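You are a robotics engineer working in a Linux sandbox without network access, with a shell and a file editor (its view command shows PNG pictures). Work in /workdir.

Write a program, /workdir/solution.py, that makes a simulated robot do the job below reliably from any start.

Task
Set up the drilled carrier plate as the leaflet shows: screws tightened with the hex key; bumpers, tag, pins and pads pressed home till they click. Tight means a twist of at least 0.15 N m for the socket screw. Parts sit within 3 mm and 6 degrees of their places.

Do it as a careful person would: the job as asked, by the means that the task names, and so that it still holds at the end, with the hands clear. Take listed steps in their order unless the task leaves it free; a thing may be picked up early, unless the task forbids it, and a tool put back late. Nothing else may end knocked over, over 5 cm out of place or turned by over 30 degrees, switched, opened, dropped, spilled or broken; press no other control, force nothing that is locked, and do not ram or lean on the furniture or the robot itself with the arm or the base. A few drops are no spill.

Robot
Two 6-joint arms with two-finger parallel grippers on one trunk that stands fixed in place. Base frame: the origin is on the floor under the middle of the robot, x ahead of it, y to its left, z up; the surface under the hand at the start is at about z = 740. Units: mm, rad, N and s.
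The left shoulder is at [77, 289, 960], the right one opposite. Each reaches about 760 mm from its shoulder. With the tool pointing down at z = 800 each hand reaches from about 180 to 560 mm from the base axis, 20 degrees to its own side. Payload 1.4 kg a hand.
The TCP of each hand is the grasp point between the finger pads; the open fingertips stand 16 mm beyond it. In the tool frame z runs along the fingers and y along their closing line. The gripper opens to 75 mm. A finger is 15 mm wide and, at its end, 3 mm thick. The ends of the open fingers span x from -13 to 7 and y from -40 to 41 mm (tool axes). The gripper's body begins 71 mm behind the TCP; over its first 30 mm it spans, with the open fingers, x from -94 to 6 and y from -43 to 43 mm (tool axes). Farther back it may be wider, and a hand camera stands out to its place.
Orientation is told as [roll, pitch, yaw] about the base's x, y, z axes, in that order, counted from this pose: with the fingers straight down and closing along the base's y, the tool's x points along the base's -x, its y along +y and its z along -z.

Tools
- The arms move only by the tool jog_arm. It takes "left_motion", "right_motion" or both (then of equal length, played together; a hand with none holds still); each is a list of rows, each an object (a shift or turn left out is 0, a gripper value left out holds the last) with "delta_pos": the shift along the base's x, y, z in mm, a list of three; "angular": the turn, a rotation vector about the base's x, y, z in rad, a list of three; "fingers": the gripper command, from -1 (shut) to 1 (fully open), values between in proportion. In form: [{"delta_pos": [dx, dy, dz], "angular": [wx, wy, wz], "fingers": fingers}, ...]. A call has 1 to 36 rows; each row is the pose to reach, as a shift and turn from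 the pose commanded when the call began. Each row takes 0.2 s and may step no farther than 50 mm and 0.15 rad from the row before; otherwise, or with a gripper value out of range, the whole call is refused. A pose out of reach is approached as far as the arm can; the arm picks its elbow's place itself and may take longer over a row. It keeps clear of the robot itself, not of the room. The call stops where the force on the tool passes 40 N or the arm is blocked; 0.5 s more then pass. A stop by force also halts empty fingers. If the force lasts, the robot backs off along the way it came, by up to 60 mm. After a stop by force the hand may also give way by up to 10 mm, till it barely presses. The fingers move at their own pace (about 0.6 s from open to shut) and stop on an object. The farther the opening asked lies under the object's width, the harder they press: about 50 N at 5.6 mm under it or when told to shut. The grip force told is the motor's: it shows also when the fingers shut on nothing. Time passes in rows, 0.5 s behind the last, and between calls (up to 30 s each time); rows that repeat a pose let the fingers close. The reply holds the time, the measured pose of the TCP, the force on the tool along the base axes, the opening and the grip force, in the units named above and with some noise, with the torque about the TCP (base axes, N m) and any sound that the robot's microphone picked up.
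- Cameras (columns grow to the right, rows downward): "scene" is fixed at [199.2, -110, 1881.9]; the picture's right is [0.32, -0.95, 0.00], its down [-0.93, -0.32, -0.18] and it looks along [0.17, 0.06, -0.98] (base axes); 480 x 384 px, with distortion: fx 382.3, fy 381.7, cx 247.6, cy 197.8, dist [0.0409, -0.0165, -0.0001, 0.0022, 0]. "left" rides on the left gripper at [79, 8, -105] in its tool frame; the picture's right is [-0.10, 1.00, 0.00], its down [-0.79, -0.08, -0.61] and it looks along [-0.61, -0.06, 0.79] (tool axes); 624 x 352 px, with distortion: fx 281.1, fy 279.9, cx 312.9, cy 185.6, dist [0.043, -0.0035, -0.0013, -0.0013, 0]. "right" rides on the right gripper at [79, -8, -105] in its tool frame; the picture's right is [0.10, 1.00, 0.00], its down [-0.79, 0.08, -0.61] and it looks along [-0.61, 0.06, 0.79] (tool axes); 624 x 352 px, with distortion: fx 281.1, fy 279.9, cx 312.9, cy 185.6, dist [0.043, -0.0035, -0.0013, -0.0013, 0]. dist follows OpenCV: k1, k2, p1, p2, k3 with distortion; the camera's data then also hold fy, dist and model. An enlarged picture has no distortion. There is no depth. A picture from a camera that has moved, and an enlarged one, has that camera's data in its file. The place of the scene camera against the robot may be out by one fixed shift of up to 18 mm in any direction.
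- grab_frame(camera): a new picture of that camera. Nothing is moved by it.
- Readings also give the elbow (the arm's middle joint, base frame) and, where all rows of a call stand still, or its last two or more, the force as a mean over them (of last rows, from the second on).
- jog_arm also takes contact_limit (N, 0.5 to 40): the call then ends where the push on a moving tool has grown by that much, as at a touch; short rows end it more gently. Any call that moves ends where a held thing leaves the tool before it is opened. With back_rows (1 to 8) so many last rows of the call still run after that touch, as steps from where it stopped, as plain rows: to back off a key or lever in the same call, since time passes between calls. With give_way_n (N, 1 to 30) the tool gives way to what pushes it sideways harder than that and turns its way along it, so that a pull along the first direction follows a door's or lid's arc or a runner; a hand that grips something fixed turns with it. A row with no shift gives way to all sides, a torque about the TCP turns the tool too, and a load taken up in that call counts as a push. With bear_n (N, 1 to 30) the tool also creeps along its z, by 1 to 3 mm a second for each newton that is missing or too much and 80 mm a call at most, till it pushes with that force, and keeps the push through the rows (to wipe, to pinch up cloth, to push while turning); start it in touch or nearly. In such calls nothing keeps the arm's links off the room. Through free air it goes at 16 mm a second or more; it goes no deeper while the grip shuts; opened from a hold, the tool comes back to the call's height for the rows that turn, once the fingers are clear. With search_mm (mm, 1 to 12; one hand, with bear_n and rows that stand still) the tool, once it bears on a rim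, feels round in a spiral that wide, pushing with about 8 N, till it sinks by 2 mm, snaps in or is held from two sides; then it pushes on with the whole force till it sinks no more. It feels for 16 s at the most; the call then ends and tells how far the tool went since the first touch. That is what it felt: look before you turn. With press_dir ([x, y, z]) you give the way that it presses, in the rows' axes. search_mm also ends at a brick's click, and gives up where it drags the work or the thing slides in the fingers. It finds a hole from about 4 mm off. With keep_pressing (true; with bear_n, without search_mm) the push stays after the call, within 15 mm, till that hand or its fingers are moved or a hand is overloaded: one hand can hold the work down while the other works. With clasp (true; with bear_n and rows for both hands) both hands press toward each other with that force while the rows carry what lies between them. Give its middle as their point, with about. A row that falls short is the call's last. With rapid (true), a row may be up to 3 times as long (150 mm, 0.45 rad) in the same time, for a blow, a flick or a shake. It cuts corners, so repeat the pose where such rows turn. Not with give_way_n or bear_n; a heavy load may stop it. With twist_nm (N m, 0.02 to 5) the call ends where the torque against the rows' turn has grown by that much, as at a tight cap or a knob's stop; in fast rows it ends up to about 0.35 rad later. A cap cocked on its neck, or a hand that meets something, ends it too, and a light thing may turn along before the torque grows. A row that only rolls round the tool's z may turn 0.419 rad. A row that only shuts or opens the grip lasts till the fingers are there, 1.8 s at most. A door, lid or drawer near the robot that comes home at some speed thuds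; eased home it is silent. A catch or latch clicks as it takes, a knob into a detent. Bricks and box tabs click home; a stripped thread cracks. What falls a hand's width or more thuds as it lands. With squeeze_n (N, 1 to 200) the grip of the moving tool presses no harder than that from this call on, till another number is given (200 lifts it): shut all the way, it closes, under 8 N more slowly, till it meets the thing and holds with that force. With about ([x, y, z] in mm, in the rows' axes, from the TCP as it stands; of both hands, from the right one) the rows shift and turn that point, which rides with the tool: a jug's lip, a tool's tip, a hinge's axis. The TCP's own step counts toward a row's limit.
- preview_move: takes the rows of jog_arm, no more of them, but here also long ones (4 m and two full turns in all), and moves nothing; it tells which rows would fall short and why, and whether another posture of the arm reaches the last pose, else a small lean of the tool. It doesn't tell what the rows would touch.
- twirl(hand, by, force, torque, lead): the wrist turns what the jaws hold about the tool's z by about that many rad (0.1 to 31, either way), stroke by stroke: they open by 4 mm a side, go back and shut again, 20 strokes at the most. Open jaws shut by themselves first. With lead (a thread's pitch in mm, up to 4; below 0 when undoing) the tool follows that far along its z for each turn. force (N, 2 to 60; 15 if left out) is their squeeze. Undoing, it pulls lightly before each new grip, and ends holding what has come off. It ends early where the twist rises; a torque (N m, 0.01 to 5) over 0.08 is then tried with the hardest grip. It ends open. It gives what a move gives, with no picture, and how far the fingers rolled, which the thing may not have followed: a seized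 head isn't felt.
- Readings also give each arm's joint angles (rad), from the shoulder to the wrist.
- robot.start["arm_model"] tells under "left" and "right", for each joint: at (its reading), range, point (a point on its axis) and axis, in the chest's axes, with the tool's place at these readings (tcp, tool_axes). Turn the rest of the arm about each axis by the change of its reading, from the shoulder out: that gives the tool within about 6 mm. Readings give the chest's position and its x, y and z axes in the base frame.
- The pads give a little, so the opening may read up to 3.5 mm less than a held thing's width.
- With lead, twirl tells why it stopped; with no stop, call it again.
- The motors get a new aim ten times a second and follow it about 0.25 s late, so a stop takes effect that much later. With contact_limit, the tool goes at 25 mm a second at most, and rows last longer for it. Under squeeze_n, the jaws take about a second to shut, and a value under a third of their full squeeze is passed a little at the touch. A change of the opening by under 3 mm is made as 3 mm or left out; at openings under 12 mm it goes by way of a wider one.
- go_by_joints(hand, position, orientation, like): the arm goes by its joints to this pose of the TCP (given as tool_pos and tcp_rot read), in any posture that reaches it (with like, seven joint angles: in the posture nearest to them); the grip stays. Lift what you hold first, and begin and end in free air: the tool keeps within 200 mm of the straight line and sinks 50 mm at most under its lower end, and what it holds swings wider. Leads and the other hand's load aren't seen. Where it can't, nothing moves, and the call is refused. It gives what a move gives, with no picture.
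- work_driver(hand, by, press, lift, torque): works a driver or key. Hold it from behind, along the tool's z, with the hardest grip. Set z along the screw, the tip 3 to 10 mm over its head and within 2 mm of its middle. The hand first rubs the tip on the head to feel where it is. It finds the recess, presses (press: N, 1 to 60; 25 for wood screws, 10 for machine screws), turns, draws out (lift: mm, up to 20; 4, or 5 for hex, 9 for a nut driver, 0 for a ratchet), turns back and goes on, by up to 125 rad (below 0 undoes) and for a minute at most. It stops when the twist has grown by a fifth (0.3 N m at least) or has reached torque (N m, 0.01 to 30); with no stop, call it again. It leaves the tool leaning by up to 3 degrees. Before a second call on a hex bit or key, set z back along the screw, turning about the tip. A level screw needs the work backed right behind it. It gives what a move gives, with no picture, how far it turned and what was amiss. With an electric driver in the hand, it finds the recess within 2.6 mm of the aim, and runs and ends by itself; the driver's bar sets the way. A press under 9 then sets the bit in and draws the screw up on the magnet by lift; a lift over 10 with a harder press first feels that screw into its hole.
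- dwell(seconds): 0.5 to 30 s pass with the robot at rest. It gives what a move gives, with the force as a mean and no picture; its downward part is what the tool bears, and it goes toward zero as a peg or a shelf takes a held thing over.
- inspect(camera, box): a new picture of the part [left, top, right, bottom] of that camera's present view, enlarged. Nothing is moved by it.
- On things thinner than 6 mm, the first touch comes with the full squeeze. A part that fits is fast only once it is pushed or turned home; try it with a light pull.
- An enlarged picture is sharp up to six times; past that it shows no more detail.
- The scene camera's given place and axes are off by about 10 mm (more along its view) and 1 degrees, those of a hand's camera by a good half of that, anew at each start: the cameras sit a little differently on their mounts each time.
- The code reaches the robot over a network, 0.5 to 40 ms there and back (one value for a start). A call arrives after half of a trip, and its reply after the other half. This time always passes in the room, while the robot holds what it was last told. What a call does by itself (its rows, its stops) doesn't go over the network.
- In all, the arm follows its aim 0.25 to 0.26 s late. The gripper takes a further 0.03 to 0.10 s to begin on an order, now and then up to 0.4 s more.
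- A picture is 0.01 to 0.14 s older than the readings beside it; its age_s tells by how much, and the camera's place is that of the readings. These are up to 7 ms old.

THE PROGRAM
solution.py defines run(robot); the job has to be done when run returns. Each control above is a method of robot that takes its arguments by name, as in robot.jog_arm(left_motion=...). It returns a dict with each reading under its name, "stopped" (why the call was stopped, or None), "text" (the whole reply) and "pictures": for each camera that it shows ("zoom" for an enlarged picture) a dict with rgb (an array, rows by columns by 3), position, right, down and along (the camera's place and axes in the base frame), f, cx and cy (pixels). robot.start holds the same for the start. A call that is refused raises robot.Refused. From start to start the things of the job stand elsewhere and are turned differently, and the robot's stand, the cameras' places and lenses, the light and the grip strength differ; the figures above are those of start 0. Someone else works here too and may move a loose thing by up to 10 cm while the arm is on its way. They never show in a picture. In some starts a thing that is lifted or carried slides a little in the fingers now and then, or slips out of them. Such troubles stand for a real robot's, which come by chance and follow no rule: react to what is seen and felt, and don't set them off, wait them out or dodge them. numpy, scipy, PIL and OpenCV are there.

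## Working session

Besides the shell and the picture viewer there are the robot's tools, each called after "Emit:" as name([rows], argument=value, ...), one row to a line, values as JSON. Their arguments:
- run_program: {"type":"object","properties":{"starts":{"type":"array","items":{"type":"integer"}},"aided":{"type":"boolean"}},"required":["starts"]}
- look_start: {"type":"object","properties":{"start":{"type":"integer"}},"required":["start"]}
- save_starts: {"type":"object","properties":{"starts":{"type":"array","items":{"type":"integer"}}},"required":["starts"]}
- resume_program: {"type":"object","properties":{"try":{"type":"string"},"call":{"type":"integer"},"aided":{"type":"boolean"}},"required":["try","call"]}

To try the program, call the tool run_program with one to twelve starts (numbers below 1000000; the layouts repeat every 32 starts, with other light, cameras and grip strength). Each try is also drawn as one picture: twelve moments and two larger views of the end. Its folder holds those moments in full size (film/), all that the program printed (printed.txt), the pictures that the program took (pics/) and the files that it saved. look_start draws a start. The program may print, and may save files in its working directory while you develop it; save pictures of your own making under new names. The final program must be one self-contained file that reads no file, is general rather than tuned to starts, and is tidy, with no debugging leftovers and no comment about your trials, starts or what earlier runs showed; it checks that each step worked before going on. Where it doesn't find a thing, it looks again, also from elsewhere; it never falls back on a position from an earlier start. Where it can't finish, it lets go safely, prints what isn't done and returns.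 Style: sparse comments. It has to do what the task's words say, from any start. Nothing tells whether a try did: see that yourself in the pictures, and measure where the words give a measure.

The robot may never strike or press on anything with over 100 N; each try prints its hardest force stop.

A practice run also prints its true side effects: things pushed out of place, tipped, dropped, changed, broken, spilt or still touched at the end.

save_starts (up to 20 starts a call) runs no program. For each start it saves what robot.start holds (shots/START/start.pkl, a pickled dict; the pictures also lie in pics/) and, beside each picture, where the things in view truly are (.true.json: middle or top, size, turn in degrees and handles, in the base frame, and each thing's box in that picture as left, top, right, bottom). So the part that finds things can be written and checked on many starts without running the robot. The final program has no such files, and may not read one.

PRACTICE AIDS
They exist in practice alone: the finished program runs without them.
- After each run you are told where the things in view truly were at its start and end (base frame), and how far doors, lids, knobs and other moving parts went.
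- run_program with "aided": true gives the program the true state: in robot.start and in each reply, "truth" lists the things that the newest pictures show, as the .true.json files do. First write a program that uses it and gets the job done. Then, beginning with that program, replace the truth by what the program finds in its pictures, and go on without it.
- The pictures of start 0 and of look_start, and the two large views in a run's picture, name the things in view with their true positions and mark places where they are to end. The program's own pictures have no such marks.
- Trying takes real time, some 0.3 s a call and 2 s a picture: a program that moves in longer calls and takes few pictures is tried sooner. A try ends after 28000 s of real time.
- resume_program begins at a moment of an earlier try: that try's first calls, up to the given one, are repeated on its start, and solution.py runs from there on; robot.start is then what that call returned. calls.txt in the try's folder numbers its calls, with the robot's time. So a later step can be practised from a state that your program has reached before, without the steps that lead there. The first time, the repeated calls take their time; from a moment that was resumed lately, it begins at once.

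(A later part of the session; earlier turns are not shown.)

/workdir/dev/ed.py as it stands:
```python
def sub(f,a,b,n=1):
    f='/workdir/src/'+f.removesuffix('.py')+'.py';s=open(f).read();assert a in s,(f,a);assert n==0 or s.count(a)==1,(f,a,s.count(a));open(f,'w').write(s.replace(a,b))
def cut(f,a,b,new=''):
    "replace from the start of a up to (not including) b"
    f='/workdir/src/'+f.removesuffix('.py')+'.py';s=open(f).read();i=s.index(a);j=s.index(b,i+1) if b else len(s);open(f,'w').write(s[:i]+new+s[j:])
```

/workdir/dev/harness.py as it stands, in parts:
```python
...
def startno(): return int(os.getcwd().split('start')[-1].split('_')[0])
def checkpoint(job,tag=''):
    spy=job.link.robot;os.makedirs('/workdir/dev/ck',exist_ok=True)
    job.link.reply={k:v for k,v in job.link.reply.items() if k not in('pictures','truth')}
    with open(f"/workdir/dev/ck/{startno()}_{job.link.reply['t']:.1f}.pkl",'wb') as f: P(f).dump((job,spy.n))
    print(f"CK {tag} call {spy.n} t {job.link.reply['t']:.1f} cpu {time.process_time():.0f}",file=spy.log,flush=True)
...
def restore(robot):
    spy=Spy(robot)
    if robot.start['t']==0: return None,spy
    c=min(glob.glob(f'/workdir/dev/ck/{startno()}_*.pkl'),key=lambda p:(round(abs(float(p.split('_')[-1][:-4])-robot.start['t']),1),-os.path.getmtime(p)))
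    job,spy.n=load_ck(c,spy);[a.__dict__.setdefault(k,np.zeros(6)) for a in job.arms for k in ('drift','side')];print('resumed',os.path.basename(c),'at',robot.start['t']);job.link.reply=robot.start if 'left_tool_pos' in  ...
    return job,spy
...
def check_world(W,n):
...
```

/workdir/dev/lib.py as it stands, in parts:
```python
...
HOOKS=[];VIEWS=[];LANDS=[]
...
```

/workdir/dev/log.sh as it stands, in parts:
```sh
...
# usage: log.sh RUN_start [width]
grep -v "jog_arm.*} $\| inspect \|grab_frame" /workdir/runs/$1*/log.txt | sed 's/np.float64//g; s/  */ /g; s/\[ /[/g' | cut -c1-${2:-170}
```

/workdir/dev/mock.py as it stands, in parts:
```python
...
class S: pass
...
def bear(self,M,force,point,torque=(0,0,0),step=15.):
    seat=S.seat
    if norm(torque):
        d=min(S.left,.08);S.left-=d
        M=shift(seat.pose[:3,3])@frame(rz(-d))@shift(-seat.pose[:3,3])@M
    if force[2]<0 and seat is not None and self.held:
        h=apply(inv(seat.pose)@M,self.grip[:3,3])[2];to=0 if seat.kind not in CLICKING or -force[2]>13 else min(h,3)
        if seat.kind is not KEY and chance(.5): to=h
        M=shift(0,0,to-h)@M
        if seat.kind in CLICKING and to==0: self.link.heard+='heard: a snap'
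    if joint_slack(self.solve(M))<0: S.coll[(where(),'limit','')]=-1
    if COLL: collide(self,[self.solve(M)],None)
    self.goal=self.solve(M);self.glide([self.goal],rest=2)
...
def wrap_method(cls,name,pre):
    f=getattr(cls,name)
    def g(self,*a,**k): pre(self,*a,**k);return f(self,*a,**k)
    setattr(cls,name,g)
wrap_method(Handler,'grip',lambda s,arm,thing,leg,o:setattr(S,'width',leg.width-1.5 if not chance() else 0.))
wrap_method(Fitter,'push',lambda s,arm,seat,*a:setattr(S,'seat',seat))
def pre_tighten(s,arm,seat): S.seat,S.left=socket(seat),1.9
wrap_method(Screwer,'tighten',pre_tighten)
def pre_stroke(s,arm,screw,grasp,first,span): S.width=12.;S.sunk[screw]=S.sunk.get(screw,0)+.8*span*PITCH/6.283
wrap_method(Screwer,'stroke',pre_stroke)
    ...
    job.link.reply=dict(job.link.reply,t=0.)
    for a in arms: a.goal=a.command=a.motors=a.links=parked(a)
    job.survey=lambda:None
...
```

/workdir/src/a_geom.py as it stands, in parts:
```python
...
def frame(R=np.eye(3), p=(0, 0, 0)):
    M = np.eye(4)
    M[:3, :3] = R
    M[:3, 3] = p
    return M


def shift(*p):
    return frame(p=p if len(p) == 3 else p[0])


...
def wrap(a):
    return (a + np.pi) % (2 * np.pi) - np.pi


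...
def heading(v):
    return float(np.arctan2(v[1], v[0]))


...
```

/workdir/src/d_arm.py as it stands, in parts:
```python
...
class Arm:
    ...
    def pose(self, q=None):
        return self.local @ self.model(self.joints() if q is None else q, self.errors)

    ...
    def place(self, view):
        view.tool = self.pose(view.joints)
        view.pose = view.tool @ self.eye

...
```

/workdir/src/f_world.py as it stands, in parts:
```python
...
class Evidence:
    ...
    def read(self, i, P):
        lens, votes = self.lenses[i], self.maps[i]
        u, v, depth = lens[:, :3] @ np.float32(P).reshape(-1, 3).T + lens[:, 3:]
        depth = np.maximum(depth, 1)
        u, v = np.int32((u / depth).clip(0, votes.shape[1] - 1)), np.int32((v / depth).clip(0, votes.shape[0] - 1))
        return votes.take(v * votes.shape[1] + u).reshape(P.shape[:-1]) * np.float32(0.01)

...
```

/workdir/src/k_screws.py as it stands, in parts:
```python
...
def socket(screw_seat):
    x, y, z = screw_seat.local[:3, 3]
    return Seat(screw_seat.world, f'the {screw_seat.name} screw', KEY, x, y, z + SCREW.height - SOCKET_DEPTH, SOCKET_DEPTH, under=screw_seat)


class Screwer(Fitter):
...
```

```bash
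cd /workdir; cat src/h_moves.py; sed -n '/^class Arm/,$p' src/d_arm.py
```

```text
# ---------------------------------------------------------------- moving about and looking round

def parked(arm):
    return arm.solve(arm.aimed(285, 1005, 0.6 * np.sign(arm.base[1]), 0.13))


def is_parked(arm):
    return abs(arm.goal - parked(arm)).max() < 0.1


def perch(arm, room, cloud, M, extra):
    """Poses that lead up from M until the hand is clear of everything, and then so many steps up and inward."""
    path = [M]
    while len(path) < 40:
        clear = room.lack(M[None], cloud, 3)[0] <= 0
        if clear and not extra:
            break
        extra -= clear
        inward = unit((arm.base - M[:3, 3]) * (1, 1, 0))
        for pull in range(8 * (clear or len(path) > 8), 60, 4):
            up = shift(10 * EZ + pull * inward) @ M
            if joint_slack(arm.rough(up)) > 0.08 and room.lack(up[None], cloud)[0] <= max(0, room.lack(M[None], cloud)[0]):
                break
        else:
            break
        M = up
        path.append(M)
    return path


def hand_distance(tools, cloud, other):
    """How near the cloud comes, in any of these tool poses, to the other hand and what it holds."""
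    P = np.vstack([apply(inv(other.pose()) @ M, cloud[0][::3]) for M in tools])
    least = other.hand().distance(P * other.mirror).min()
    return min(least, other.held.shape.distance(apply(inv(other.grip), P)).min()) if other.held else least


def free_path(arm, room, cloud, start, end, other=None):
    """Joint angles for a way between two poses that keeps clear of the room, and of the other hand if given."""
    def clear(a, b):
        poses = np.array([arm.pose(q) for q in np.linspace(a, b, int(abs(a - b).max() / 0.05) + 3)])
        lack = room.lack(poses, cloud, 3)
        return lack.max() <= max(-8, lack[0], lack[-1]) and (not other or hand_distance(poses, cloud, other) >= apart)

    apart = other and min(25, 0.7 * hand_distance([start, end], cloud, other))
    for extra in (0,) if other else (2, 5, 9, 14):
        up, down = ([arm.solve(M) for M in perch(arm, room, cloud, pose, extra)] for pose in (start, end))
        middle = arm.solve(arm.aimed(300, 1000, (up[-1][0] + down[-1][0]) / 2, 0.1, (up[-1][5] + down[-1][5]) / -2))
        if clear(up[-1], down[-1]):
            return up[1:] + down[::-1]
        if extra > 2 and clear(up[-1], middle) and clear(middle, down[-1]):
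            return up[1:] + [middle] + down[::-1]
    rng = np.random.default_rng(0)
    for spread in np.linspace(0.1, 0.6, 80):
        middle = np.where(rng.random(6) < 0.5, up[-1], down[-1]) + spread * rng.standard_normal(6) * (0.6, 0.5, 0.5, 1, 1, 1)
        if joint_slack(middle) > 0.1 and clear(up[-1], middle) and clear(middle, down[-1]):
            return up[1:] + [middle] + down[::-1]
    raise Trouble('there is no free way for the arm')


class Worker:
    """Both arms, and what they know of the bench."""

    def __init__(self, robot):
        self.link = Link(robot)
        self.arms = [Arm(self.link, name) for name in BASES]
        self.world, self.rng = None, np.random.default_rng(0)

    def other(self, arm):
        return self.arms[arm is self.arms[0]]

    def travel(self, arm, M, width=None, alone=True):
        other = self.other(arm)
        if alone:
            self.park(other)
        arm.local = np.eye(4) if gap(arm.pose(arm.goal), M)[0] > 120 else arm.local
        cloud = hand_cloud(arm, max(arm.width(), width or 0), True)
        path = free_path(arm, Room(self.world, arm.held, other.held), cloud, arm.pose(arm.goal), M, None if is_parked(other) else other)
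        arm.follow(path, width=width, step=35 if arm.held else 42, rest=2)

    def park(self, arm):
        if not is_parked(arm):
            self.travel(arm, arm.pose(parked(arm)), alone=False)

    def calibration_poses(self, arm, plate):
        options = []
        for _ in range(400):
            spot = apply(plate, (0, self.rng.uniform(-90, 90), 0))
            tilt, side, roll = self.rng.uniform((-0.3, -0.3, -1.2), (0.7, 0.3, 1.2))
            M = arm.viewing(spot, rz(heading(spot - arm.base)) @ ry(-tilt) @ rx(side) @ rz(roll) @ DOWN, self.rng.uniform(250, 330))
            if (joint_slack(arm.rough(M)) > 0.2 and 900 < M[2, 3] < 990 and 250 < M[0, 3] < plate[0, 3] + 30
                    and M[1, 3] * np.sign(arm.base[1]) > -130 and (M @ arm.eye)[0, 3] > 200):
                options.append(arm.rough(M))
        options = np.array(options).reshape(-1, 6)
        picks = [np.median(options, axis=0)]
        for _ in range(min(7, len(options))):
            picks.append(options[np.min([norm((options - q) * (1.5, 1, 1, 1, 1, 0.6), axis=1) for q in picks], axis=0).argmax()])
        return picks[1:]

    def survey(self):
        """Look over the bench, calibrate on the plate, and find the things."""
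        views = []
        for arm in self.arms:
            arm.follow([parked(arm)], rest=2, width=75)
        for arm in self.arms:
            own, sure = [], arm.find_fingers()
            for radius, z, tilt, bearings in ((290, 950, -0.28, (0.5, 0.05, -0.4, -0.85)), (430, 950, 0.12, (-0.8, -0.4, 0, 0.4))):
                for bearing in bearings:
                    arm.follow([arm.solve(arm.aimed(radius, z, bearing * np.sign(arm.base[1]), tilt))], rest=2, step=45)
                    sure = sure or arm.find_fingers()
                    own.append(arm.look())
            for view in own:
                arm.place(view)
            arm.wood, found = find_wood(own), find_plate(own)
            if not found or not sure:
                arm.follow([parked(arm)])
                raise Trouble(f'the {arm.name} camera does not find the plate or its own fingers')
            poses = self.calibration_poses(arm, level(found.pose, PLATE_TOP))
            while poses:
                arm.follow([poses.pop(int(np.argmin([abs(q - arm.goal).max() for q in poses])))], rest=2, step=45)
                own.append(arm.look())
            arm.follow([parked(arm)], step=45)
            arm.match_readings(own)
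            views += own
        self.world = World(learn_arms(self.arms, views), views)
        self.stock_take(views)

    def look_at(self, spot, earlier=(), enlarged=False):
        """Pictures of the spot from well above the things, from a side that the earlier views lack."""
        room, options = Room(self.world), []
        sides = [unit(view.pose[:3, 3] - spot) for view in earlier if norm(view.pose[:3, 3] - spot) < 330]
        for arm in self.arms:
            if arm.held is None:
                draws = self.rng.uniform((-0.6, -0.4, -1.6, 200, -0.4), (0.5, 0.4, 1.6, 380, 0.1), (300, 5))
                tools = np.array([arm.viewing(spot, rz(heading(spot - arm.base)) @ ry(-tilt) @ rx(side) @ rz(roll) @ DOWN, far, (0, up, 1))
                                  for tilt, side, roll, far, up in draws])
                good = (joint_slack(arm.rough(tools)) > 0.2) & (tools[:, 2, 3] > 880) & (tools[:, 1, 3] * np.sign(arm.base[1]) > -130)
                good[good] = room.lack(tools[good], hand_cloud(arm, 75), 3) < -15
                for M, far in zip(tools[good], draws[good, 3]):
                    side = unit((M @ arm.eye)[:3, 3] - spot)
                    cost = far / 150 - 2 * side[2] - 1.5 * min([0.6] + [angle(side, old) for old in sides]) + 0.25 * abs(arm.rough(M) - arm.goal).max()
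                    options.append((cost, arm, M))
        if not options:
            return []
        _, arm, M = min(options, key=lambda option: option[0])
        self.travel(arm, M, 75)
        return [arm.look()] + [arm.look(spot + box(-50, 50, -50, 50, -10, 30)) for _ in range(enlarged)]

    def look_round(self, views, count):
        """More pictures, of the stretches of the bench that the views show least."""
        world, grid = self.world, self.world.grid(25)[1:, 1:].reshape(-1, 3) + 15 * EZ
        grid = grid[(grid[:, 0] > 190) & (np.min([norm((grid - base)[:, :2], axis=1) for base in BASES.values()], axis=0) < 760)]
        for thing in world.all(LEAFLET):
            at = apply(inv(thing.pose), grid)
            grid = grid[(at[:, 0] < -100) | (abs(at[:, 1]) > 230)]
        seen = sum((world.coverage(view, grid) for view in views), np.zeros(len(grid)))
        near = np.exp(-(norm(grid[:, None] - grid, axis=2) / 90) ** 2)
        for _ in range(count):
            i = np.argmax(near @ np.exp(-seen))
            new = self.look_at(grid[i], views)
            seen += 0.3 * near[i] + sum(world.coverage(view, grid) for view in new)
            views += new

    def stock_take(self, views):
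        """Find every thing, looking again where one is missing or unsure."""
        world = self.world
        self.look_round(views, 5)
        for attempt in range(3):
            world.find_missing(views)
            unsure = [thing for thing in world.things if not thing.sure]
            if attempt == 2 or not unsure and not world.missing():
                break
            for thing in sorted(unsure, key=lambda thing: thing.middle()[1])[:8]:
                views += self.look_at(thing.middle(), views, True)
                world.things.remove(thing)
            self.look_round(views, 5 if len(world.missing()) > len(unsure) else 0)
        for arm in self.arms:
            self.park(arm)
        return views
class Arm:
    """One arm. Poses are true ones in the base frame; joint angles are as the motors read them."""

    def __init__(self, link, name):
        self.link, self.name, self.base = link, name, BASES[name]
        self.mirror = np.array([1, np.sign(self.base[1]), 1])
        self.sent = self.reading()
        self.first = View(link.reply['pictures'][name])
        self.eye = self.mount = inv(self.sent) @ self.first.told
        self.errors, self.local = np.zeros(len(ERROR_DOUBT)), np.eye(4)
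        self.goal = self.motors = self.links = self.command = backward(shift(-self.base) @ self.sent)
        self.side, self.drift, self.skew, self.sightings = np.zeros(6), np.zeros(6), np.zeros(3), []
        self.held = self.grip = self.span = self.wood = None

    def reading(self):
        reply = self.link.reply
        return frame(Rotation.from_euler('xyz', reply[self.name + '_tcp_rot']).as_matrix() @ DOWN, reply[self.name + '_tool_pos'])

    def track(self, reading):
        self.motors = backward(shift(-self.base) @ reading)
        self.links = np.clip(self.links, self.motors - PLAY, self.motors + PLAY)

    def joints(self):
        """Where the links stand, allowing for the play and the give of the gears."""
        return self.links - GIVE * STIFFNESS * (self.command - self.motors)

    def width(self):
        return self.link.reply[self.name + '_grip_width']

    def has_lost(self):
        return self.held is not None and self.width() < max(self.span - 9, 3)

    def hand(self):
        return make_hand(round(self.width() * 2) / 2)

    def model(self, q, errors, torques=None):
        flex = (SAG + errors[6:10]) * (gravity_torques(q) if torques is None else torques)
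        return shift(self.base) @ twist(errors[10:16]) @ forward(q + errors[:6] + np.r_[0, flex, 0]) @ twist(errors[16:])

    def pose(self, q=None):
        return self.local @ self.model(self.joints() if q is None else q, self.errors)

    def rough(self, M):
        """Joint angles for a pose or a stack of poses, leaving out the flex."""
        root = self.local @ shift(self.base) @ twist(self.errors[10:16])
        return backward(inv(root) @ M @ inv(twist(self.errors[16:]))) - self.errors[:6]

    def solve(self, M):
        q = rough = self.rough(M)
        for _ in range(2):
            q = rough - np.r_[0, (SAG + self.errors[6:10]) * gravity_torques(q), 0]
        return q

    def aimed(self, radius, z, bearing, tilt, roll=0.0):
        return frame(rz(bearing) @ ry(-tilt) @ rz(roll) @ DOWN, self.base * (1, 1, 0) + rz(bearing) @ (radius, 0, z))

    def play(self, joints, width=None, **options):
        for start in range(0, len(joints), 36):
            poses = [shift(self.base) @ forward(q) for q in joints[start:start + 36]]
            rows = [{'delta_pos': (M[:3, 3] - self.sent[:3, 3]).tolist(),
                     'angular': rotvec(M[:3, :3] @ self.sent[:3, :3].T).tolist()} for M in poses]
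            if width is not None:
                rows[0]['fingers'] = float(np.clip(width / 37.5 - 1, -1, 1))
            reply = self.link.call('jog_arm', **{self.name + '_motion': rows}, **options)
            self.sent, self.command = poses[-1], joints[start + len(poses) - 1]
            for q in joints[start:start + 36]:
                self.links = np.where(abs(q - self.command) > 0.02, q, self.links)
            self.track(self.reading())
            if reply['stopped'] or 'out of reach' in reply['text']:
                self.sent, self.goal, self.command = self.reading(), self.motors, self.motors
                raise Stopped(reply['stopped'] or 'the arm fell short')

    def glide(self, path, step=35.0, turn=0.12, rest=1, width=None, **options):
        """Command the joints along a path, easing in and out."""
        path = np.array([self.command, *path])
        fine = np.vstack([path[:1]] + [np.linspace(a, b, int(abs(b - a).max() / 0.1) + 2)[1:] for a, b in zip(path, path[1:])])
        poses = [forward(q) for q in fine]
        cost = [max(d / step, a / turn, abs(j).max() / (1.5 * turn), 1e-6)
                for (d, a), j in zip(map(gap, poses, poses[1:]), np.diff(fine, axis=0))]
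        along = np.r_[0, np.cumsum(cost)]
        pace = np.ones(1)
        while pace.sum() < along[-1]:
            count = np.arange(len(pace) + 1)
            pace = np.minimum(1, 0.4 * (1 + np.minimum(count, count[::-1])))
        marks = np.cumsum(pace) / pace.sum() * along[-1]
        rows = np.stack([np.interp(marks, along, column) for column in fine.T], 1)
        self.play([*rows, *[rows[-1]] * rest], width, **options)

    def load(self, q, weight):
        """The joint offsets that carry the held thing."""
        middle = apply(forward(q), apply(self.grip, self.held.shape.middle) if self.held else 14 * EZ)
        return joint_torques(q, middle, weight * EZ) * (1 / STIFFNESS + GIVE)

    def follow(self, path, learn=0.3, press=0.0, **options):
        """Go along a path of joint angles, making up for load and friction; part of the miss is learnt for the next move."""
        rows, start, weight = [], self.joints(), self.held.kind.weight if self.held else 0
        self.drift = self.drift * np.exp(-norm(path[-1] - start) / 0.5)
        for before, q in zip([start, *path], path):
            self.side = np.clip(self.side + (q - before) / 0.002, -1, 1)
            rows.append(q + self.drift + self.side * FRICTION_LAG + self.load(q, weight - press))
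        self.glide(rows, **options)
        self.goal = path[-1]
        note('land', self, start, learn, options)
        self.drift = self.drift + learn * np.clip(self.goal - self.joints(), -0.04, 0.04)

    def line(self, M, step=20.0, **options):
        start = self.pose(self.goal)
        distance, turn = gap(start, M)
        count = int(max(distance / 10, turn / 0.06)) + 1
        path = [self.solve(between(start, M, (i + 1) / count)) for i in range(count)]
        if joint_slack(np.array(path)).min() < 0:
            raise Trouble('a straight move leaves the reach of the arm')
        self.follow(path, step=step, **options)

    def settle(self, M, tolerance=0.5, point=(0, 0, 0), tries=6):
        """Trim the command until this point of the tool stands where pose M puts it."""
        for _ in range(tries):
            miss = (apply(self.pose(), point) - apply(M, point)) * (1, 1, 0.6)
            if norm(miss) < tolerance and gap(self.pose(), M)[1] < 0.012 * max(1, 2 * tolerance):
                break
            self.follow([self.solve(M)], 0.4, step=10)

    def bear(self, M, force, point, torque=(0, 0, 0), step=15.0):
        """Aim at pose M and add the joint offsets that make this point of the tool push with the force."""
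        self.goal = self.solve(M)
        push = joint_torques(self.goal, apply(forward(self.goal), point), force, np.array(torque)) * (1 / STIFFNESS + GIVE)
        push *= min(1, MOST_LAG / max(abs(push).max(), 1e-9))
        self.side = np.clip(self.side + (self.goal + push - self.joints()) / 0.002, -1, 1)
        aim = self.goal + self.drift + self.side * FRICTION_LAG + push
        self.glide([np.clip(aim, JOINT_LOW + 0.02, JOINT_HIGH - 0.02)], step=step, turn=0.08, rest=2)

    def fingers(self, width, squeeze=200):
        self.play([self.command], width, squeeze_n=squeeze)

    def look(self, points=None, least=104):
        """A picture, enlarged to the given points of the room if any."""
        if points is None:
            view = View(self.link.call('grab_frame', camera=self.name)['pictures'][self.name])
        else:
            seen = apply(inv(self.pose() @ self.eye), points)
            seen = np.c_[(seen[:, :2] / np.maximum(seen[:, 2:], 10)).clip(-1.3, 1.3), np.ones(len(seen))]
            uv = cv2.projectPoints(seen, np.zeros(3), np.zeros(3), *self.first.lens)[0][:, 0].clip(0, self.first.size)
            size = self.first.size * min(1, max(least / self.first.size[0], (np.ptp(uv, axis=0) / self.first.size).max()))
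            corner = ((uv.min(0) + uv.max(0) - size) / 2).clip(0, self.first.size - size)
            view = View(self.link.call('inspect', camera=self.name, box=[int(v) for v in (*corner, *(corner + size))])['pictures']['zoom'])
        self.track(shift(-self.skew) @ view.told @ inv(self.mount))
        view.joints, view.motors, view.reading, view.arm, view.hand = self.joints(), self.motors, self.reading(), self, self.hand()
        self.place(view)
        return view

    def place(self, view):
        view.tool = self.pose(view.joints)
        view.pose = view.tool @ self.eye

    def find_fingers(self):
        """Measure where the camera sits on the gripper, from the fingers in its picture."""
        self.link.call('dwell', seconds=0.5)
        view, hand = self.look(), self.hand()
        self.mount = inv(self.reading()) @ view.told
        rough = max((fit(hand, shift(self.mount[:3, 2] * d), [(view, self.mount)], [5, 5, 5, 0.01, 0.01, 0.01], self.mount)
                     for d in (-12, 0, 12)), key=lambda f: f.score)
        if rough.score < 0.65:
            return False
        self.eye = inv(rough.pose) @ self.mount
        shots = [(self.look(apply(self.pose(), box(-5, 5, y - 8, y + 8, -28, 22))), self.mount) for y in (-40, 40)]
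        fine = fit(hand, rough.pose, shots + [(view, self.mount)], [1.5, 1.5, 1.5, 0.008, 0.008, 0.008], search=False)
        self.eye = inv(fine.pose) @ self.mount
        return fine.score > 0.62

    def match_readings(self, views):
        """The poses told with the pictures and with the readings differ by a fixed shift; measure it."""
        A = np.vstack([np.c_[np.eye(3), view.reading[:3, :3]] for view in views] + [0.1 * np.eye(3, 6)])
        x = np.linalg.lstsq(A, np.concatenate([(view.told - view.reading)[:3, 3] for view in views] + [np.zeros(3)]), rcond=None)[0]
        self.skew, self.mount = x[:3], frame(self.mount[:3, :3], x[3:])
        for view in views:
            view.joints = view.joints + backward(shift(-self.base - self.skew) @ view.told @ inv(self.mount)) - view.motors
            self.place(view)

    def viewing(self, spot, R, distance, ray=(0, -0.25, 1)):
        """The tool pose of orientation R from which the camera sees the spot along this ray."""
        camera = frame(R) @ self.eye
        return frame(R, spot - camera[:3, 3] - distance * camera[:3, :3] @ unit(ray))

    def add_sighting(self, view, found, pivot):
        doubt = 3 * found.cov + np.diag(np.square([0.4, 0.4, 0.4, 0.003, 0.003, 0.003]))
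        self.sightings.append((view.joints, gravity_torques(view.joints), inv(view.pose) @ found.pose @ pivot, inv(pivot),
                               np.linalg.inv(np.linalg.cholesky(doubt))))

    def misfit(self, errors, plate):
        misses = []
        for q, torques, seen, pivot, weight in self.sightings:
            D = pivot @ inv(plate) @ self.model(q, errors, torques) @ self.eye @ seen
            miss = weight @ np.r_[D[:3, 3], (D - D.T)[(2, 0, 1), (1, 2, 0)] / 2]
            misses.append(miss / (1 + miss @ miss / 30) ** 0.25 if len(self.sightings) > 3 else miss)
        return np.concatenate(misses + [errors / ERROR_DOUBT])


def calibrate(arms, plate, fixed=False):
    """Fit the arms' reading errors, and unless fixed the plate's place, to all sightings of the plate."""
    count = len(ERROR_DOUBT)

    def moved(x):
        return plate if fixed else plate @ frame(rz(x[-1]), (x[-3], x[-2], 0))

    def misfit(x):
        return np.concatenate([arm.misfit(x[i * count:(i + 1) * count], moved(x)) for i, arm in enumerate(arms)] + [x[-3:] / 50])

    scale = np.r_[np.tile(ERROR_DOUBT, len(arms)), 10, 10, 0.03]
    x = least_squares(misfit, np.r_[np.concatenate([arm.errors for arm in arms]), 0, 0, 0], x_scale=scale, max_nfev=5).x
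    for i, arm in enumerate(arms):
        arm.errors, arm.local = x[i * count:(i + 1) * count], np.eye(4)
    return moved(x)
```

```bash
cd /workdir/dev
python - <<'E'
from ed import *
import re
s=open('mock.py').read()
s=s.replace("lambda s,arm,thing,leg,o:setattr","lambda s,arm,thing,leg,tool,o:setattr")
s=s.replace("""    if norm(torque):
        d=min(S.left,.08);S.left-=d
        M=shift(seat.pose[:3,3])@frame(rz(-d))@shift(-seat.pose[:3,3])@M
""","")
s=s.replace("""def pre_tighten(s,arm,seat): S.seat,S.left=socket(seat),1.9
wrap_method(Screwer,'tighten',pre_tighten)
""","""def pre_tighten(s,arm,seat): S.seat,S.left=socket(seat),1.5
wrap_method(Screwer,'tighten',pre_tighten)
_mk=Screwer.move_key
def move_key(s,arm,seat,turn,place,press):
    was=heading((inv(seat.pose)@arm.pose()@arm.grip)[:3,0]);place=np.array(place,float)
    if press>0: place[2]=0;S.left-=wrap(was-turn)
    _mk(s,arm,seat,turn,place,press)
    s.link.reply[arm.name+'_torque']=[0,0,.04+1.3*max(0,-S.left) if press>0 else 0.]
Screwer.move_key=move_key
""")
s=s.replace("    for a in arms: a.goal=","    for a in arms: job.link.reply[a.name+'_torque']=[0,0,0]\n    for a in arms: a.goal=")
open('mock.py','w').write(s)
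E
cat > drive.py <<'E'
exec(open('/workdir/dev/plan.py').read())
def hook(tag,job,*a):
    if tag in('seat','screws','survey'): checkpoint(job,tag)
    if tag=='survey':
        print('survey',f"t {job.link.reply['t']:.0f}",check_world(job.world,startno()%32));select(job)
HOOKS.append(hook)
def run(robot):
    job,spy=restore(robot);LIMIT[0]=robot.start['t']+SPAN
    try:
        if job is None: job=Job(spy);job.run()
        else: job.survey=lambda:None;steps=job.steps;lib.make_steps=lambda w:steps;job.run()
    except Abort: print('ABORT')
    finally:
        print(f"t {spy.t:.0f} calls {spy.n} cpu {time.process_time():.0f}")
E
cat > plan.py <<'E'
SPAN=3600
def select(job): pass
E
cat t30.py | head -40; cat t70.py; cat lib.py; cat /tmp/a.txt /tmp/b.txt | wc -l; grep -n "def find_missing" -A75 ../src/f_world.py
```

```text
from lib import *
def true_world(n):
    arms,views,d=load_survey(n);plate=d['plate'];G=gauge(plate)
    K={k.name:k for k in (LEAFLET,TRAY,RACK,BLOCK,KEY,*PARTS)}
    W=World.__new__(World);W.plate=plate;W.things=[]
    W.bench=Thing(Kind('bench','wood',1,Shape().add_solid(box(-213,482,-615,606,-1,0))),level(plate,TABLE))
    seen=[Thing(K[k],p) for k,p in pickle.load(open(f'/workdir/dev/sv/things{n}.pkl','rb'))]
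    for t in truth(n):
        k=TRUE[t['name']];tilt=np.radians(t['tilt']);c=apply(G,t['centre']);yaw=np.radians(t['yaw'])
        near=[x for x in seen if x.kind is k and norm(x.middle()-c)<12]
        if t['tilt']>20 and near: yaw=heading(near[0].pose[:3,2]) if abs(near[0].pose[2,2])<.95 else 0
        R,o=placed(k,np.r_[c,yaw,tilt][None]);th=Thing(k,frame(R[0],o[0]))
        if t['tilt']<5 and k is not THIN_PIN: th.pose[2,3]=W0(th.pose[2,3])
        W.things.append(th)
    for x in seen:
        if len(W.all(x.kind))<x.kind.count and all(norm(x.middle()-y.middle())>15 or x.kind in (LEAFLET,TRAY,RACK,BLOCK,KEY) for y in W.things): W.things.append(x)
    for a in arms: a.held=None
    return W,arms
W0=lambda z:min((740,748,750,760,768),key=lambda f:abs(f-z))
def lean(g): return round(np.degrees(np.arctan2(-g[2,0],-g[2,2])))
if __name__=='__main__':
  for n in [int(a) for a in sys.argv[1:]] or LAYOUTS:
    W,arms=true_world(n);t0=time.time();out=[]
    for step in make_steps(W):
        while step:
            kind=step[0].kind;seats=[s for s in step if s.kind is kind]
            th=[t for t in W.all(kind) if not t.home]
            plans=[(p,t) for t in th[:1] for p in [plan_route(W,arms,t,seats)] if p]
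            if not plans:
                out.append(f"NONE({kind.name} {th and th[0].middle().round()} t{th and np.degrees(angle(th[0].pose[:3,2],EZ)).round()})");seat=seats[0];t=th and th[0]
            else:
                (cost,legs,seat,tool),t=min(plans,key=lambda p:p[0][0])
                if len(legs)>2 or cost>7.5 or (abs(lean(legs[0].grasp))>46 and kind not in (SCREW,THICK_PIN)): out.append(kind.name.split()[-1][:5]+':'+''.join(('^' if l.aloft else '_')+l.arm.name[0]+str(lean(l.grasp)) for l in legs)+f'={cost:.0f}')
            step.remove(seat)
            if t: t.pose=seat.pose;t.home=True
    print(n,W.plate[:2,3].round(),f'{time.time()-t0:.0f}s',' '.join(out),flush=True)
from lib import *
from t30 import true_world
for n,kind in ((4,SCREW),(9,SCREW),(9,TAG),(9,THICK_PIN),(10,SCREW),(14,SCREW),(21,SCREW),(21,THICK_PIN),(26,THICK_PIN),(30,TAG),(11,BUMPER),(16,GUIDE),(26,GUIDE),(16,PAD)):
    W,arms=true_world(n);seats=[s for st in make_steps(W) for s in st if s.kind is kind]
    for t in W.all(kind):
        if plan_route(W,arms,t,seats) and kind is not PAD: continue
        room=Room(W,t);legs=pickups(arms,room,kind,t.pose)
        if legs and kind is PAD: continue
        m=t.middle();z=t.pose[:3,2]
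        near=sorted((round(float(o.shape.distance(apply(inv(o.pose),m[None]))[0])),o.kind.name) for o in W.things+[type('P',(),dict(shape=PLATE,pose=W.plate,kind=Kind('plate','steel',1,PLATE)))] if o is not t)[:3]
        print(n,kind.name,m.round(),'axis',z.round(2),'r',[round(norm((m-b)[:2])) for b in BASES.values()],'brg',[round(np.degrees(heading(m-b))) for b in BASES.values()],'picks',[(l.arm.name[0],l.width,round(np.degrees(angle(l.take[:3,2],-EZ))),round(l.cost,1)) for l in sorted(legs,key=lambda l:l.cost)[:4]],len(legs),near)
import glob,os,pickle,time,json,sys
for _f in sorted(glob.glob('/workdir/src/*.py')): exec(compile(open(_f).read(),_f,'exec'))
from vw import sheet,load
np.set_printoptions(precision=2,suppress=True,linewidth=200)
def draw(view,C,items,scale=2,blockers=(),im=None,crop=None):
    if im is None: im=cv2.resize((255*(view.rgb/255.)**.7).astype('u1'),None,fx=scale,fy=scale,interpolation=cv2.INTER_CUBIC)
    for it in items:
        sh,M=it[:2];col=it[2] if len(it)>2 else (255,0,255)
        rows=visible_edges(sh,M,view,C,blockers)
        for u in (view.project(apply(inv(C)@M,rows[:,:3]))+.5)*scale-.5: cv2.circle(im,(int(u[0]*16),int(u[1]*16)),12,col,-1,cv2.LINE_AA,4)
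    return im
def readtool(r,h): return frame(Rotation.from_euler('xyz',r[h+'_tcp_rot']).as_matrix()@DOWN,r[h+'_tool_pos'])
class FakeRobot:
    class Refused(Exception): pass
    def __init__(s,n): s.start=pickle.load(open(f'/workdir/shots/{n%32}/start.pkl','rb'))
def load_survey(n,drop=(0,9,10,19)):
    d=pickle.load(open(f'/workdir/dev/sv/{n}.pkl','rb'));link=Link(FakeRobot(n));arms=[Arm(link,h) for h in BASES];views=[]
    for a in arms: a.eye,a.mount=d['eye'][a.name]
    for i,v in enumerate(d['views']):
        if i in drop: continue
        T=v['told'];w=View(dict(rgb=v['rgb'],f=v['f'][0],fy=v['f'][1],cx=v['c'][0]+.5,cy=v['c'][1]+.5,dist=v['dist'],right=T[:3,0],down=T[:3,1],along=T[:3,2],position=T[:3,3]));w.joints,w.tag,w.name=v['joints'],v['tag'],v['name'];w.arm=arms[v['name']=='right'];w.hand=make_hand(75.);w.arm.place(w);views.append(w)
    if "errors" in d and len(d["errors"][0])==len(ERROR_DOUBT):
        for a,e in zip(arms,d['errors']): a.errors=e
        for w in views: w.arm.place(w)
    return arms,views,d
def truth(n):
    T=[]
    for c in ('scene','left','right'):
        for t in json.load(open(f'/workdir/shots/{n%32}/pics/000_{c}.true.json'))['things']:
            if not any(u['name']==t['name'] and u['centre']==t['centre'] for u in T): T.append(t)
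    return T
LAYOUTS=[n for n in range(32) if os.path.exists(f'/workdir/dev/sv/{n}.pkl')]
def ortho(views,plate,z,x0,x1,y0,y1,res,grid=50):
    X,Y=np.meshgrid(np.arange(x1,x0,-1/res),np.arange(y1,y0,-1/res),indexing='ij')
    P=apply(plate,np.stack([X,Y,0*X+z-768],-1));out=np.zeros((*X.shape,3),'u1');best=np.zeros(X.shape)
    for v in views:
        Q=apply(inv(v.pose),P);uv=v.project(Q);m=np.zeros(v.size[::-1],'u1')
        for h in v.hand.hulls[:5]: cv2.fillConvexPoly(m,cv2.convexHull(v.project(apply(inv(v.pose)@v.tool,h)).astype('i4')),1)
        m=cv2.dilate(m,np.ones((9,9),'u1'))
        d=P-v.pose[:3,3];w=(-d[...,2]/norm(d,axis=-1))*(Q[...,2]>20)*v.inside(uv,2)*(1-cv2.remap(m,uv.astype('f4'),None,cv2.INTER_NEAREST))
        k=w>best;best[k]=w[k];out[k]=cv2.remap(v.rgb,uv.astype('f4'),None,cv2.INTER_CUBIC)[k]
    for g in range(-1000,1000,grid):
        L=14 if g%(2*grid)==0 else 6
        cv2.line(out,(0,int((x1-g)*res)),(L,int((x1-g)*res)),(255,255,0));cv2.line(out,(int((y1-g)*res),0),(int((y1-g)*res),L),(255,255,0))
        if L>6:
            cv2.putText(out,str(g),(16,int((x1-g)*res)+4),0,.4,(255,255,0));cv2.putText(out,str(g),(int((y1-g)*res)-12,26),0,.4,(255,255,0))
    return out
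TRUE={'end guide':GUIDE,'socket screw':SCREW,'round data tag':TAG,'corner bumper':BUMPER,'thin locating pin':THIN_PIN,'thick locating pin':THICK_PIN,'short rest post':SHORT_POST,'tall rest post':TALL_POST,'rest pad':PAD}
def gauge(plate): return plate@inv(shift(*(plate[:2,3]/50).round()*50,768))
def mask_of(v,items,solid=None):
    m=np.zeros(v.size[::-1],'u1')
    for sh,M in items:
        for h in sh.hulls[:solid]:
            P=apply(inv(v.pose)@M,h)
            if P[:,2].min()>5: cv2.fillConvexPoly(m,cv2.convexHull((v.project(P).clip(-3000,3000)*8).astype('i4')),1,8,3)
    return m
def packed(w): return {k:v for k,v in w.__dict__.items() if k not in('arm','hand','tones')}|dict(name=w.arm.name,eye=w.arm.eye,wood=w.arm.wood,width=2*w.hand.hulls[0][0,1])
HOOKS=[];VIEWS=[];LANDS=[]
def note(*a):
    if a[0]=='land':
        m=a[1];LANDS.append(dict(name=m.name,start=a[2],free=a[3],options=a[4],goal=m.goal,side=m.side.copy(),command=m.command,motors=m.motors,joints=m.joints(),drift=m.drift.copy(),held=m.held and m.held.kind.name,unit=m.load(m.goal,1.)))
    elif a[0]=='hook': [h(*a[1:]) for h in HOOKS]
    elif a[0]=='view':
        v=a[1];v.info=a[2:];v.local=v.arm.local;VIEWS.append(None)
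        if NOTEFILE[0] is not sys.stdout:
            print(f'[v{len(VIEWS)-1} {a[2]}]',file=NOTEFILE[0])
            with open('views.pk','ab') as f: pickle.dump(packed(v),f)
    else: print(*[np.round(x,2) if isinstance(x,(float,np.ndarray)) else x for x in a],file=NOTEFILE[0],flush=True)
NOTEFILE=[sys.stdout]
15
252:    def find_missing(self, views):
253-        doubtful = []
254-        for colour in ('red', 'orange', 'green', 'brass', 'black', 'steel'):
255-            kinds = [kind for kind in dict.fromkeys(self.missing()) if kind.colour == colour]
256-            doubtful += self.detect(views, kinds) if kinds else []
257-        for kind in dict.fromkeys(self.missing()):
258-            doubtful += self.in_rack(views, kind) if kind.stub and kind is not KEY else []
259-        note('doubtful', [(t.kind.name, t.middle().round(), round(t.fill, 2), round(t.edges, 2)) for t in doubtful if t.edges > 0.2])
260-        for thing in sorted(doubtful, key=lambda thing: -3 * thing.edges - thing.fill):
261-            haunted = not thing.sure and any(ghost.kind is thing.kind and norm(ghost.middle() - thing.middle()) < 15 for ghost in self.ghosts)
262-            if thing.kind in self.missing() and thing.fill > 0.1 and 3 * thing.edges + thing.fill > 1.1 and not haunted and not self.clashes(thing):
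263-                self.things.append(thing)
```

```bash
cd /workdir/dev; ps aux | grep t84 | grep -v grep | cut -c1-200; cat /tmp/a.txt /tmp/b.txt | cut -c1-3 | tr '\n' ' '; cat ../src/b_shapes.py | sed -n '/^class Kind/,$p'
```

```text
9   0   4   6   8   11  13  15  21  2   5   7   10  12  14  16  class Kind:
    """A sort of thing. Rests are the tilts in which it can lie; stub is how deep it can stand in a hole."""

    def __init__(self, name, colour, count, shape, rests=(0,), stub=0, round=True, weight=0.1):
        self.name, self.colour, self.count, self.shape, self.painted = name, colour, count, shape, shape
        self.rests, self.stub, self.round, self.weight = np.radians(rests), stub, round, weight
        self.corners = np.vstack(shape.hulls)
        self.height = self.corners[:, 2].max()

    def cloud(self):
        return self.shape.surface(8)


RACK_HOLES = [(x, y, r) for x, r in ((-52.3, 4.5), (0, 7), (52.3, 6.8)) for y in (-54.2, 0, 54.2)]
KEY_LENGTH = 102.0
LEAFLET = Kind('leaflet', 'pale', 1, Shape().add_block([(x, y, z) for y in (-212, 212) for x, z in ((-90, 0), (90, 0), (48, 258))], 8), round=False)
TRAY = Kind('tray', 'pale', 1, Shape().add_block(box(-70.7, 70.7, -120.5, 120.5, 0, 9), 5), round=False)
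RACK = Kind('rack', 'blue', 1, make_rack(), round=False)
BLOCK = Kind('key block', 'black', 1, make_block(), round=False)
KEY = Kind('hex key', 'red', 1, make_key(), (0, 86), 35, round=False, weight=0.5)
KEY.painted = Shape().add_solid(KEY.shape.hulls[-1])
GUIDE = Kind('end guide', 'orange', 2, make_guide(), (0, 90, 180), round=False, weight=0.4)
SCREW = Kind('screw', 'black', 2, make_part([(3.2, 0), (3.9, 0.8), (3.9, 25), (6.5, 25), (6.5, 32.6), (6.1, 33)], (33, 3.8, 0.5, 0)),
             (83, 0, 180), 13)
TAG = Kind('tag', 'brass', 1, make_part([(3, 0), (4, 1), (4, 10), (14, 10), (14, 21), (12, 23)], (23, 8, 1, 1), (23, 6, 1, -1)),
           (0, 42, 90, 180), 10, weight=0.5)
BUMPER = Kind('bumper', 'black', 4, make_part([(14, 0), (14, 18)], (18, 6.2, 0.5, 0), (17, 5.1, 0.7, 1)), (0, 90))
THIN_PIN = Kind('thin pin', 'steel', 1, make_pin(5, 10, 6), (0, 90), 13, weight=1.2)
THICK_PIN = Kind('thick pin', 'steel', 1, make_pin(7, 12, 8), (0, 90), 13, weight=1.8)
SHORT_POST = Kind('gold post', 'brass', 2, make_post(53), (0, 90), 13, weight=0.8)
TALL_POST = Kind('black post', 'black', 2, make_post(73), (0, 90), 13, weight=1.1)
PAD = Kind('pad', 'green', 4, make_part([(12, 0), (12, 13.5), (11, 14.5)]), (0, 90))
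PARTS = (GUIDE, SCREW, TAG, BUMPER, THIN_PIN, THICK_PIN, SHORT_POST, TALL_POST, PAD)
```

```bash
cd /workdir/dev; export OMP_NUM_THREADS=1 OPENBLAS_NUM_THREADS=1; while pgrep -f t84.py >/dev/null; do sleep 5; done; cat /tmp/a.txt /tmp/b.txt | sed 's/np.float64//g; s/array//g' | grep -v '^\(9\|0\|4\|6\|8\|11\|13\|21\|2\|5\|7\|10\|12\|14\) ' | cut -c1-190; (python t30.py 0 2 4 5 6 7 8 9 10 11 12 13 14 15 16 > /tmp/a.txt &  python t30.py 17 18 19 20 21 22 23 24 25 26 27 29 30 31 > /tmp/b.txt; wait); cat /tmp/a.txt /tmp/b.txt
```

```text
15  [] [(([344., 338., 746.]), 83, (0.73), 0.68), (([308., 234., 746.]), 83, (0.66), 0.68)] UNSURE [] 37
17  [] [(([347.,  -0., 746.]), 83, (0.7), 0.59), (([649., 203., 746.]), 83, (0.72), 0.62)] UNSURE [('gold post', (0.52), 0.44)] 47
19  [] [(([261., 260., 746.]), 83, (0.76), 0.53), (([265., 315., 746.]), 83, (0.71), 0.55)] UNSURE [] 41
22  [] [(([541., 455., 746.]), 83, (0.67), 0.71), (([299., 424., 746.]), 83, (0.72), 0.59)] UNSURE [] 37
24  [] [(([360., 520., 744.]), 81, (0.76), 0.65), (([347., 416., 746.]), 83, (0.83), 0.7)] UNSURE [] 47
26  [] [(([351., 348., 746.]), 83, (0.59), 0.63), (([326., 285., 746.]), 83, (0.6), 0.65)] UNSURE [] 39
29  [] [(([514.,  79., 744.]), 84, (0.8), 0.65), (([522., 170., 746.]), 83, (0.58), 0.59)] UNSURE [('gold post', (0.54), 0.39)] 49
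31  [] [(([358., 490., 746.]), 83, (0.57), 0.56), (([282., 157., 746.]), 83, (0.6), 0.63)] UNSURE [] 40
16  [] [(([462., 509., 746.]), 83, (0.62), 0.63), (([545., 486., 746.]), 83, (0.55), 0.73)] UNSURE [('black post', (0.87), 0.37)] 48
18  [] [(([238., 296., 746.]), 83, (0.74), 0.39), (([451., 437., 746.]), 83, (0.54), 0.51)] UNSURE [('gold post', (0.63), 0.38)] 47
20  [] [(([530., 300., 746.]), 83, (0.73), 0.64), (([310.,  58., 744.]), 81, (0.77), 0.66)] UNSURE [('gold post', (0.22), 0.46)] 50
23  [] [(([342., 185., 744.]), 84, (0.7), 0.62), (([464., 415., 746.]), 83, (0.6), 0.62)] UNSURE [('gold post', (0.61), 0.4)] 50
25  [] [(([461., 499., 746.]), 83, (0.71), 0.64), (([296., 161., 746.]), 83, (0.69), 0.63)] UNSURE [('hex key', (0.75), 0.37)] 38
27  [] [(([255., 291., 746.]), 83, (0.64), 0.56), (([518., 531., 746.]), 83, (0.71), 0.64)] UNSURE [] 41
30  [] [(([308., 130., 744.]), 82, (0.78), 0.7), (([284.,  78., 746.]), 83, (0.69), 0.61)] UNSURE [] 46
0 [457.  40.] 19s 
2 [503.  45.] 14s screw:_l90^r45=11
4 [458.   5.] 13s NONE(screw [261.  47. 746.] t83.0)
5 [544. 103.] 19s screw:_l120^r-135^l0=13 tag:_l45^r-135^l0=12
6 [399.  95.] 8s NONE(screw [539. 312. 743.] t81.0)
7 [505. 139.] 10s screw:_l90^r30=10 screw:_l-90^r60=19 bumpe:_r55_l0=7
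8 [547. 103.] 14s guide:_r55_r-15=8 screw:_l105^r60=15 post:_l55=8
9 [404.  50.] 14s NONE(tag [305. 239. 750.] t43.0)
10 [392.  94.] 12s NONE(screw [246. 458. 745.] t82.0) post:_l120^r30=8
11 [551.  47.] 13s guide:_r45_l15=8 guide:_r50_r30=9 screw:_l90^r30=8 screw:_l90^r50=13 NONE(bumper [693.   7. 749.] t0.0) pad:_r50=7
12 [439.   7.] 14s post:_l120^r15=5
13 [490.  61.] 10s screw:_l-90^r0=10
14 [491.  51.] 11s NONE(screw [649. 473. 743.] t78.0) tag:_l30^r-135^l0=12
15 [494. 109.] 20s screw:_l90^r15=8 screw:_l-45=8 NONE(pad [619.  32. 747.] t0.0)
16 [506.  99.] 16s NONE(end guide [689.  -1. 749.] t0.0) guide:_r50_l30=7 screw:_l90^r55=14 NONE(pad [ 752. -320.  747.] t0.0) NONE(pad [ 759. -139.  747.] t0.0)
17 [507.  27.] 15s screw:_l120^r38=13
18 [406. 152.] 9s screw:_l75^r135^l0=12
19 [436. 104.] 13s screw:_l-75^r45=11
20 [451. 107.] 16s guide:_r50_r15=8 NONE(end guide [ 542. -158.  749.] t0.0) screw:_l90^r135^l0=13 screw:_l90^r-15=8 pin:_l90^r135^l0=13 post:_l-60^r30=6
21 [508.  41.] 9s bumpe:_r50_l15=7 NONE(thick pin [664.  15. 752.] t90.0)
22 [502.  55.] 10s screw:_l60=9
23 [502.   9.] 16s screw:_l-90^r38=13
24 [503.  89.] 15s bumpe:_r55_l0=7
25 [439.  58.] 20s screw:_r-75^l0=8 pin:_l105^r-135^l0=11 post:_l120^r15=6
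26 [491.  59.] 15s NONE(end guide [ 767. -223.  749.] t0.0) screw:_l105^r0=8 NONE(thick pin [619. 264. 752.] t90.0)
27 [395. 152.] 9s screw:_l105^r50=11
29 [387.  54.] 9s screw:_l-75^r30=8
30 [448.  45.] 18s NONE(tag [321. 203. 751.] t180.0) post:_l120^r15=5
31 [457.  53.] 24s post:_l120^r30=7
```

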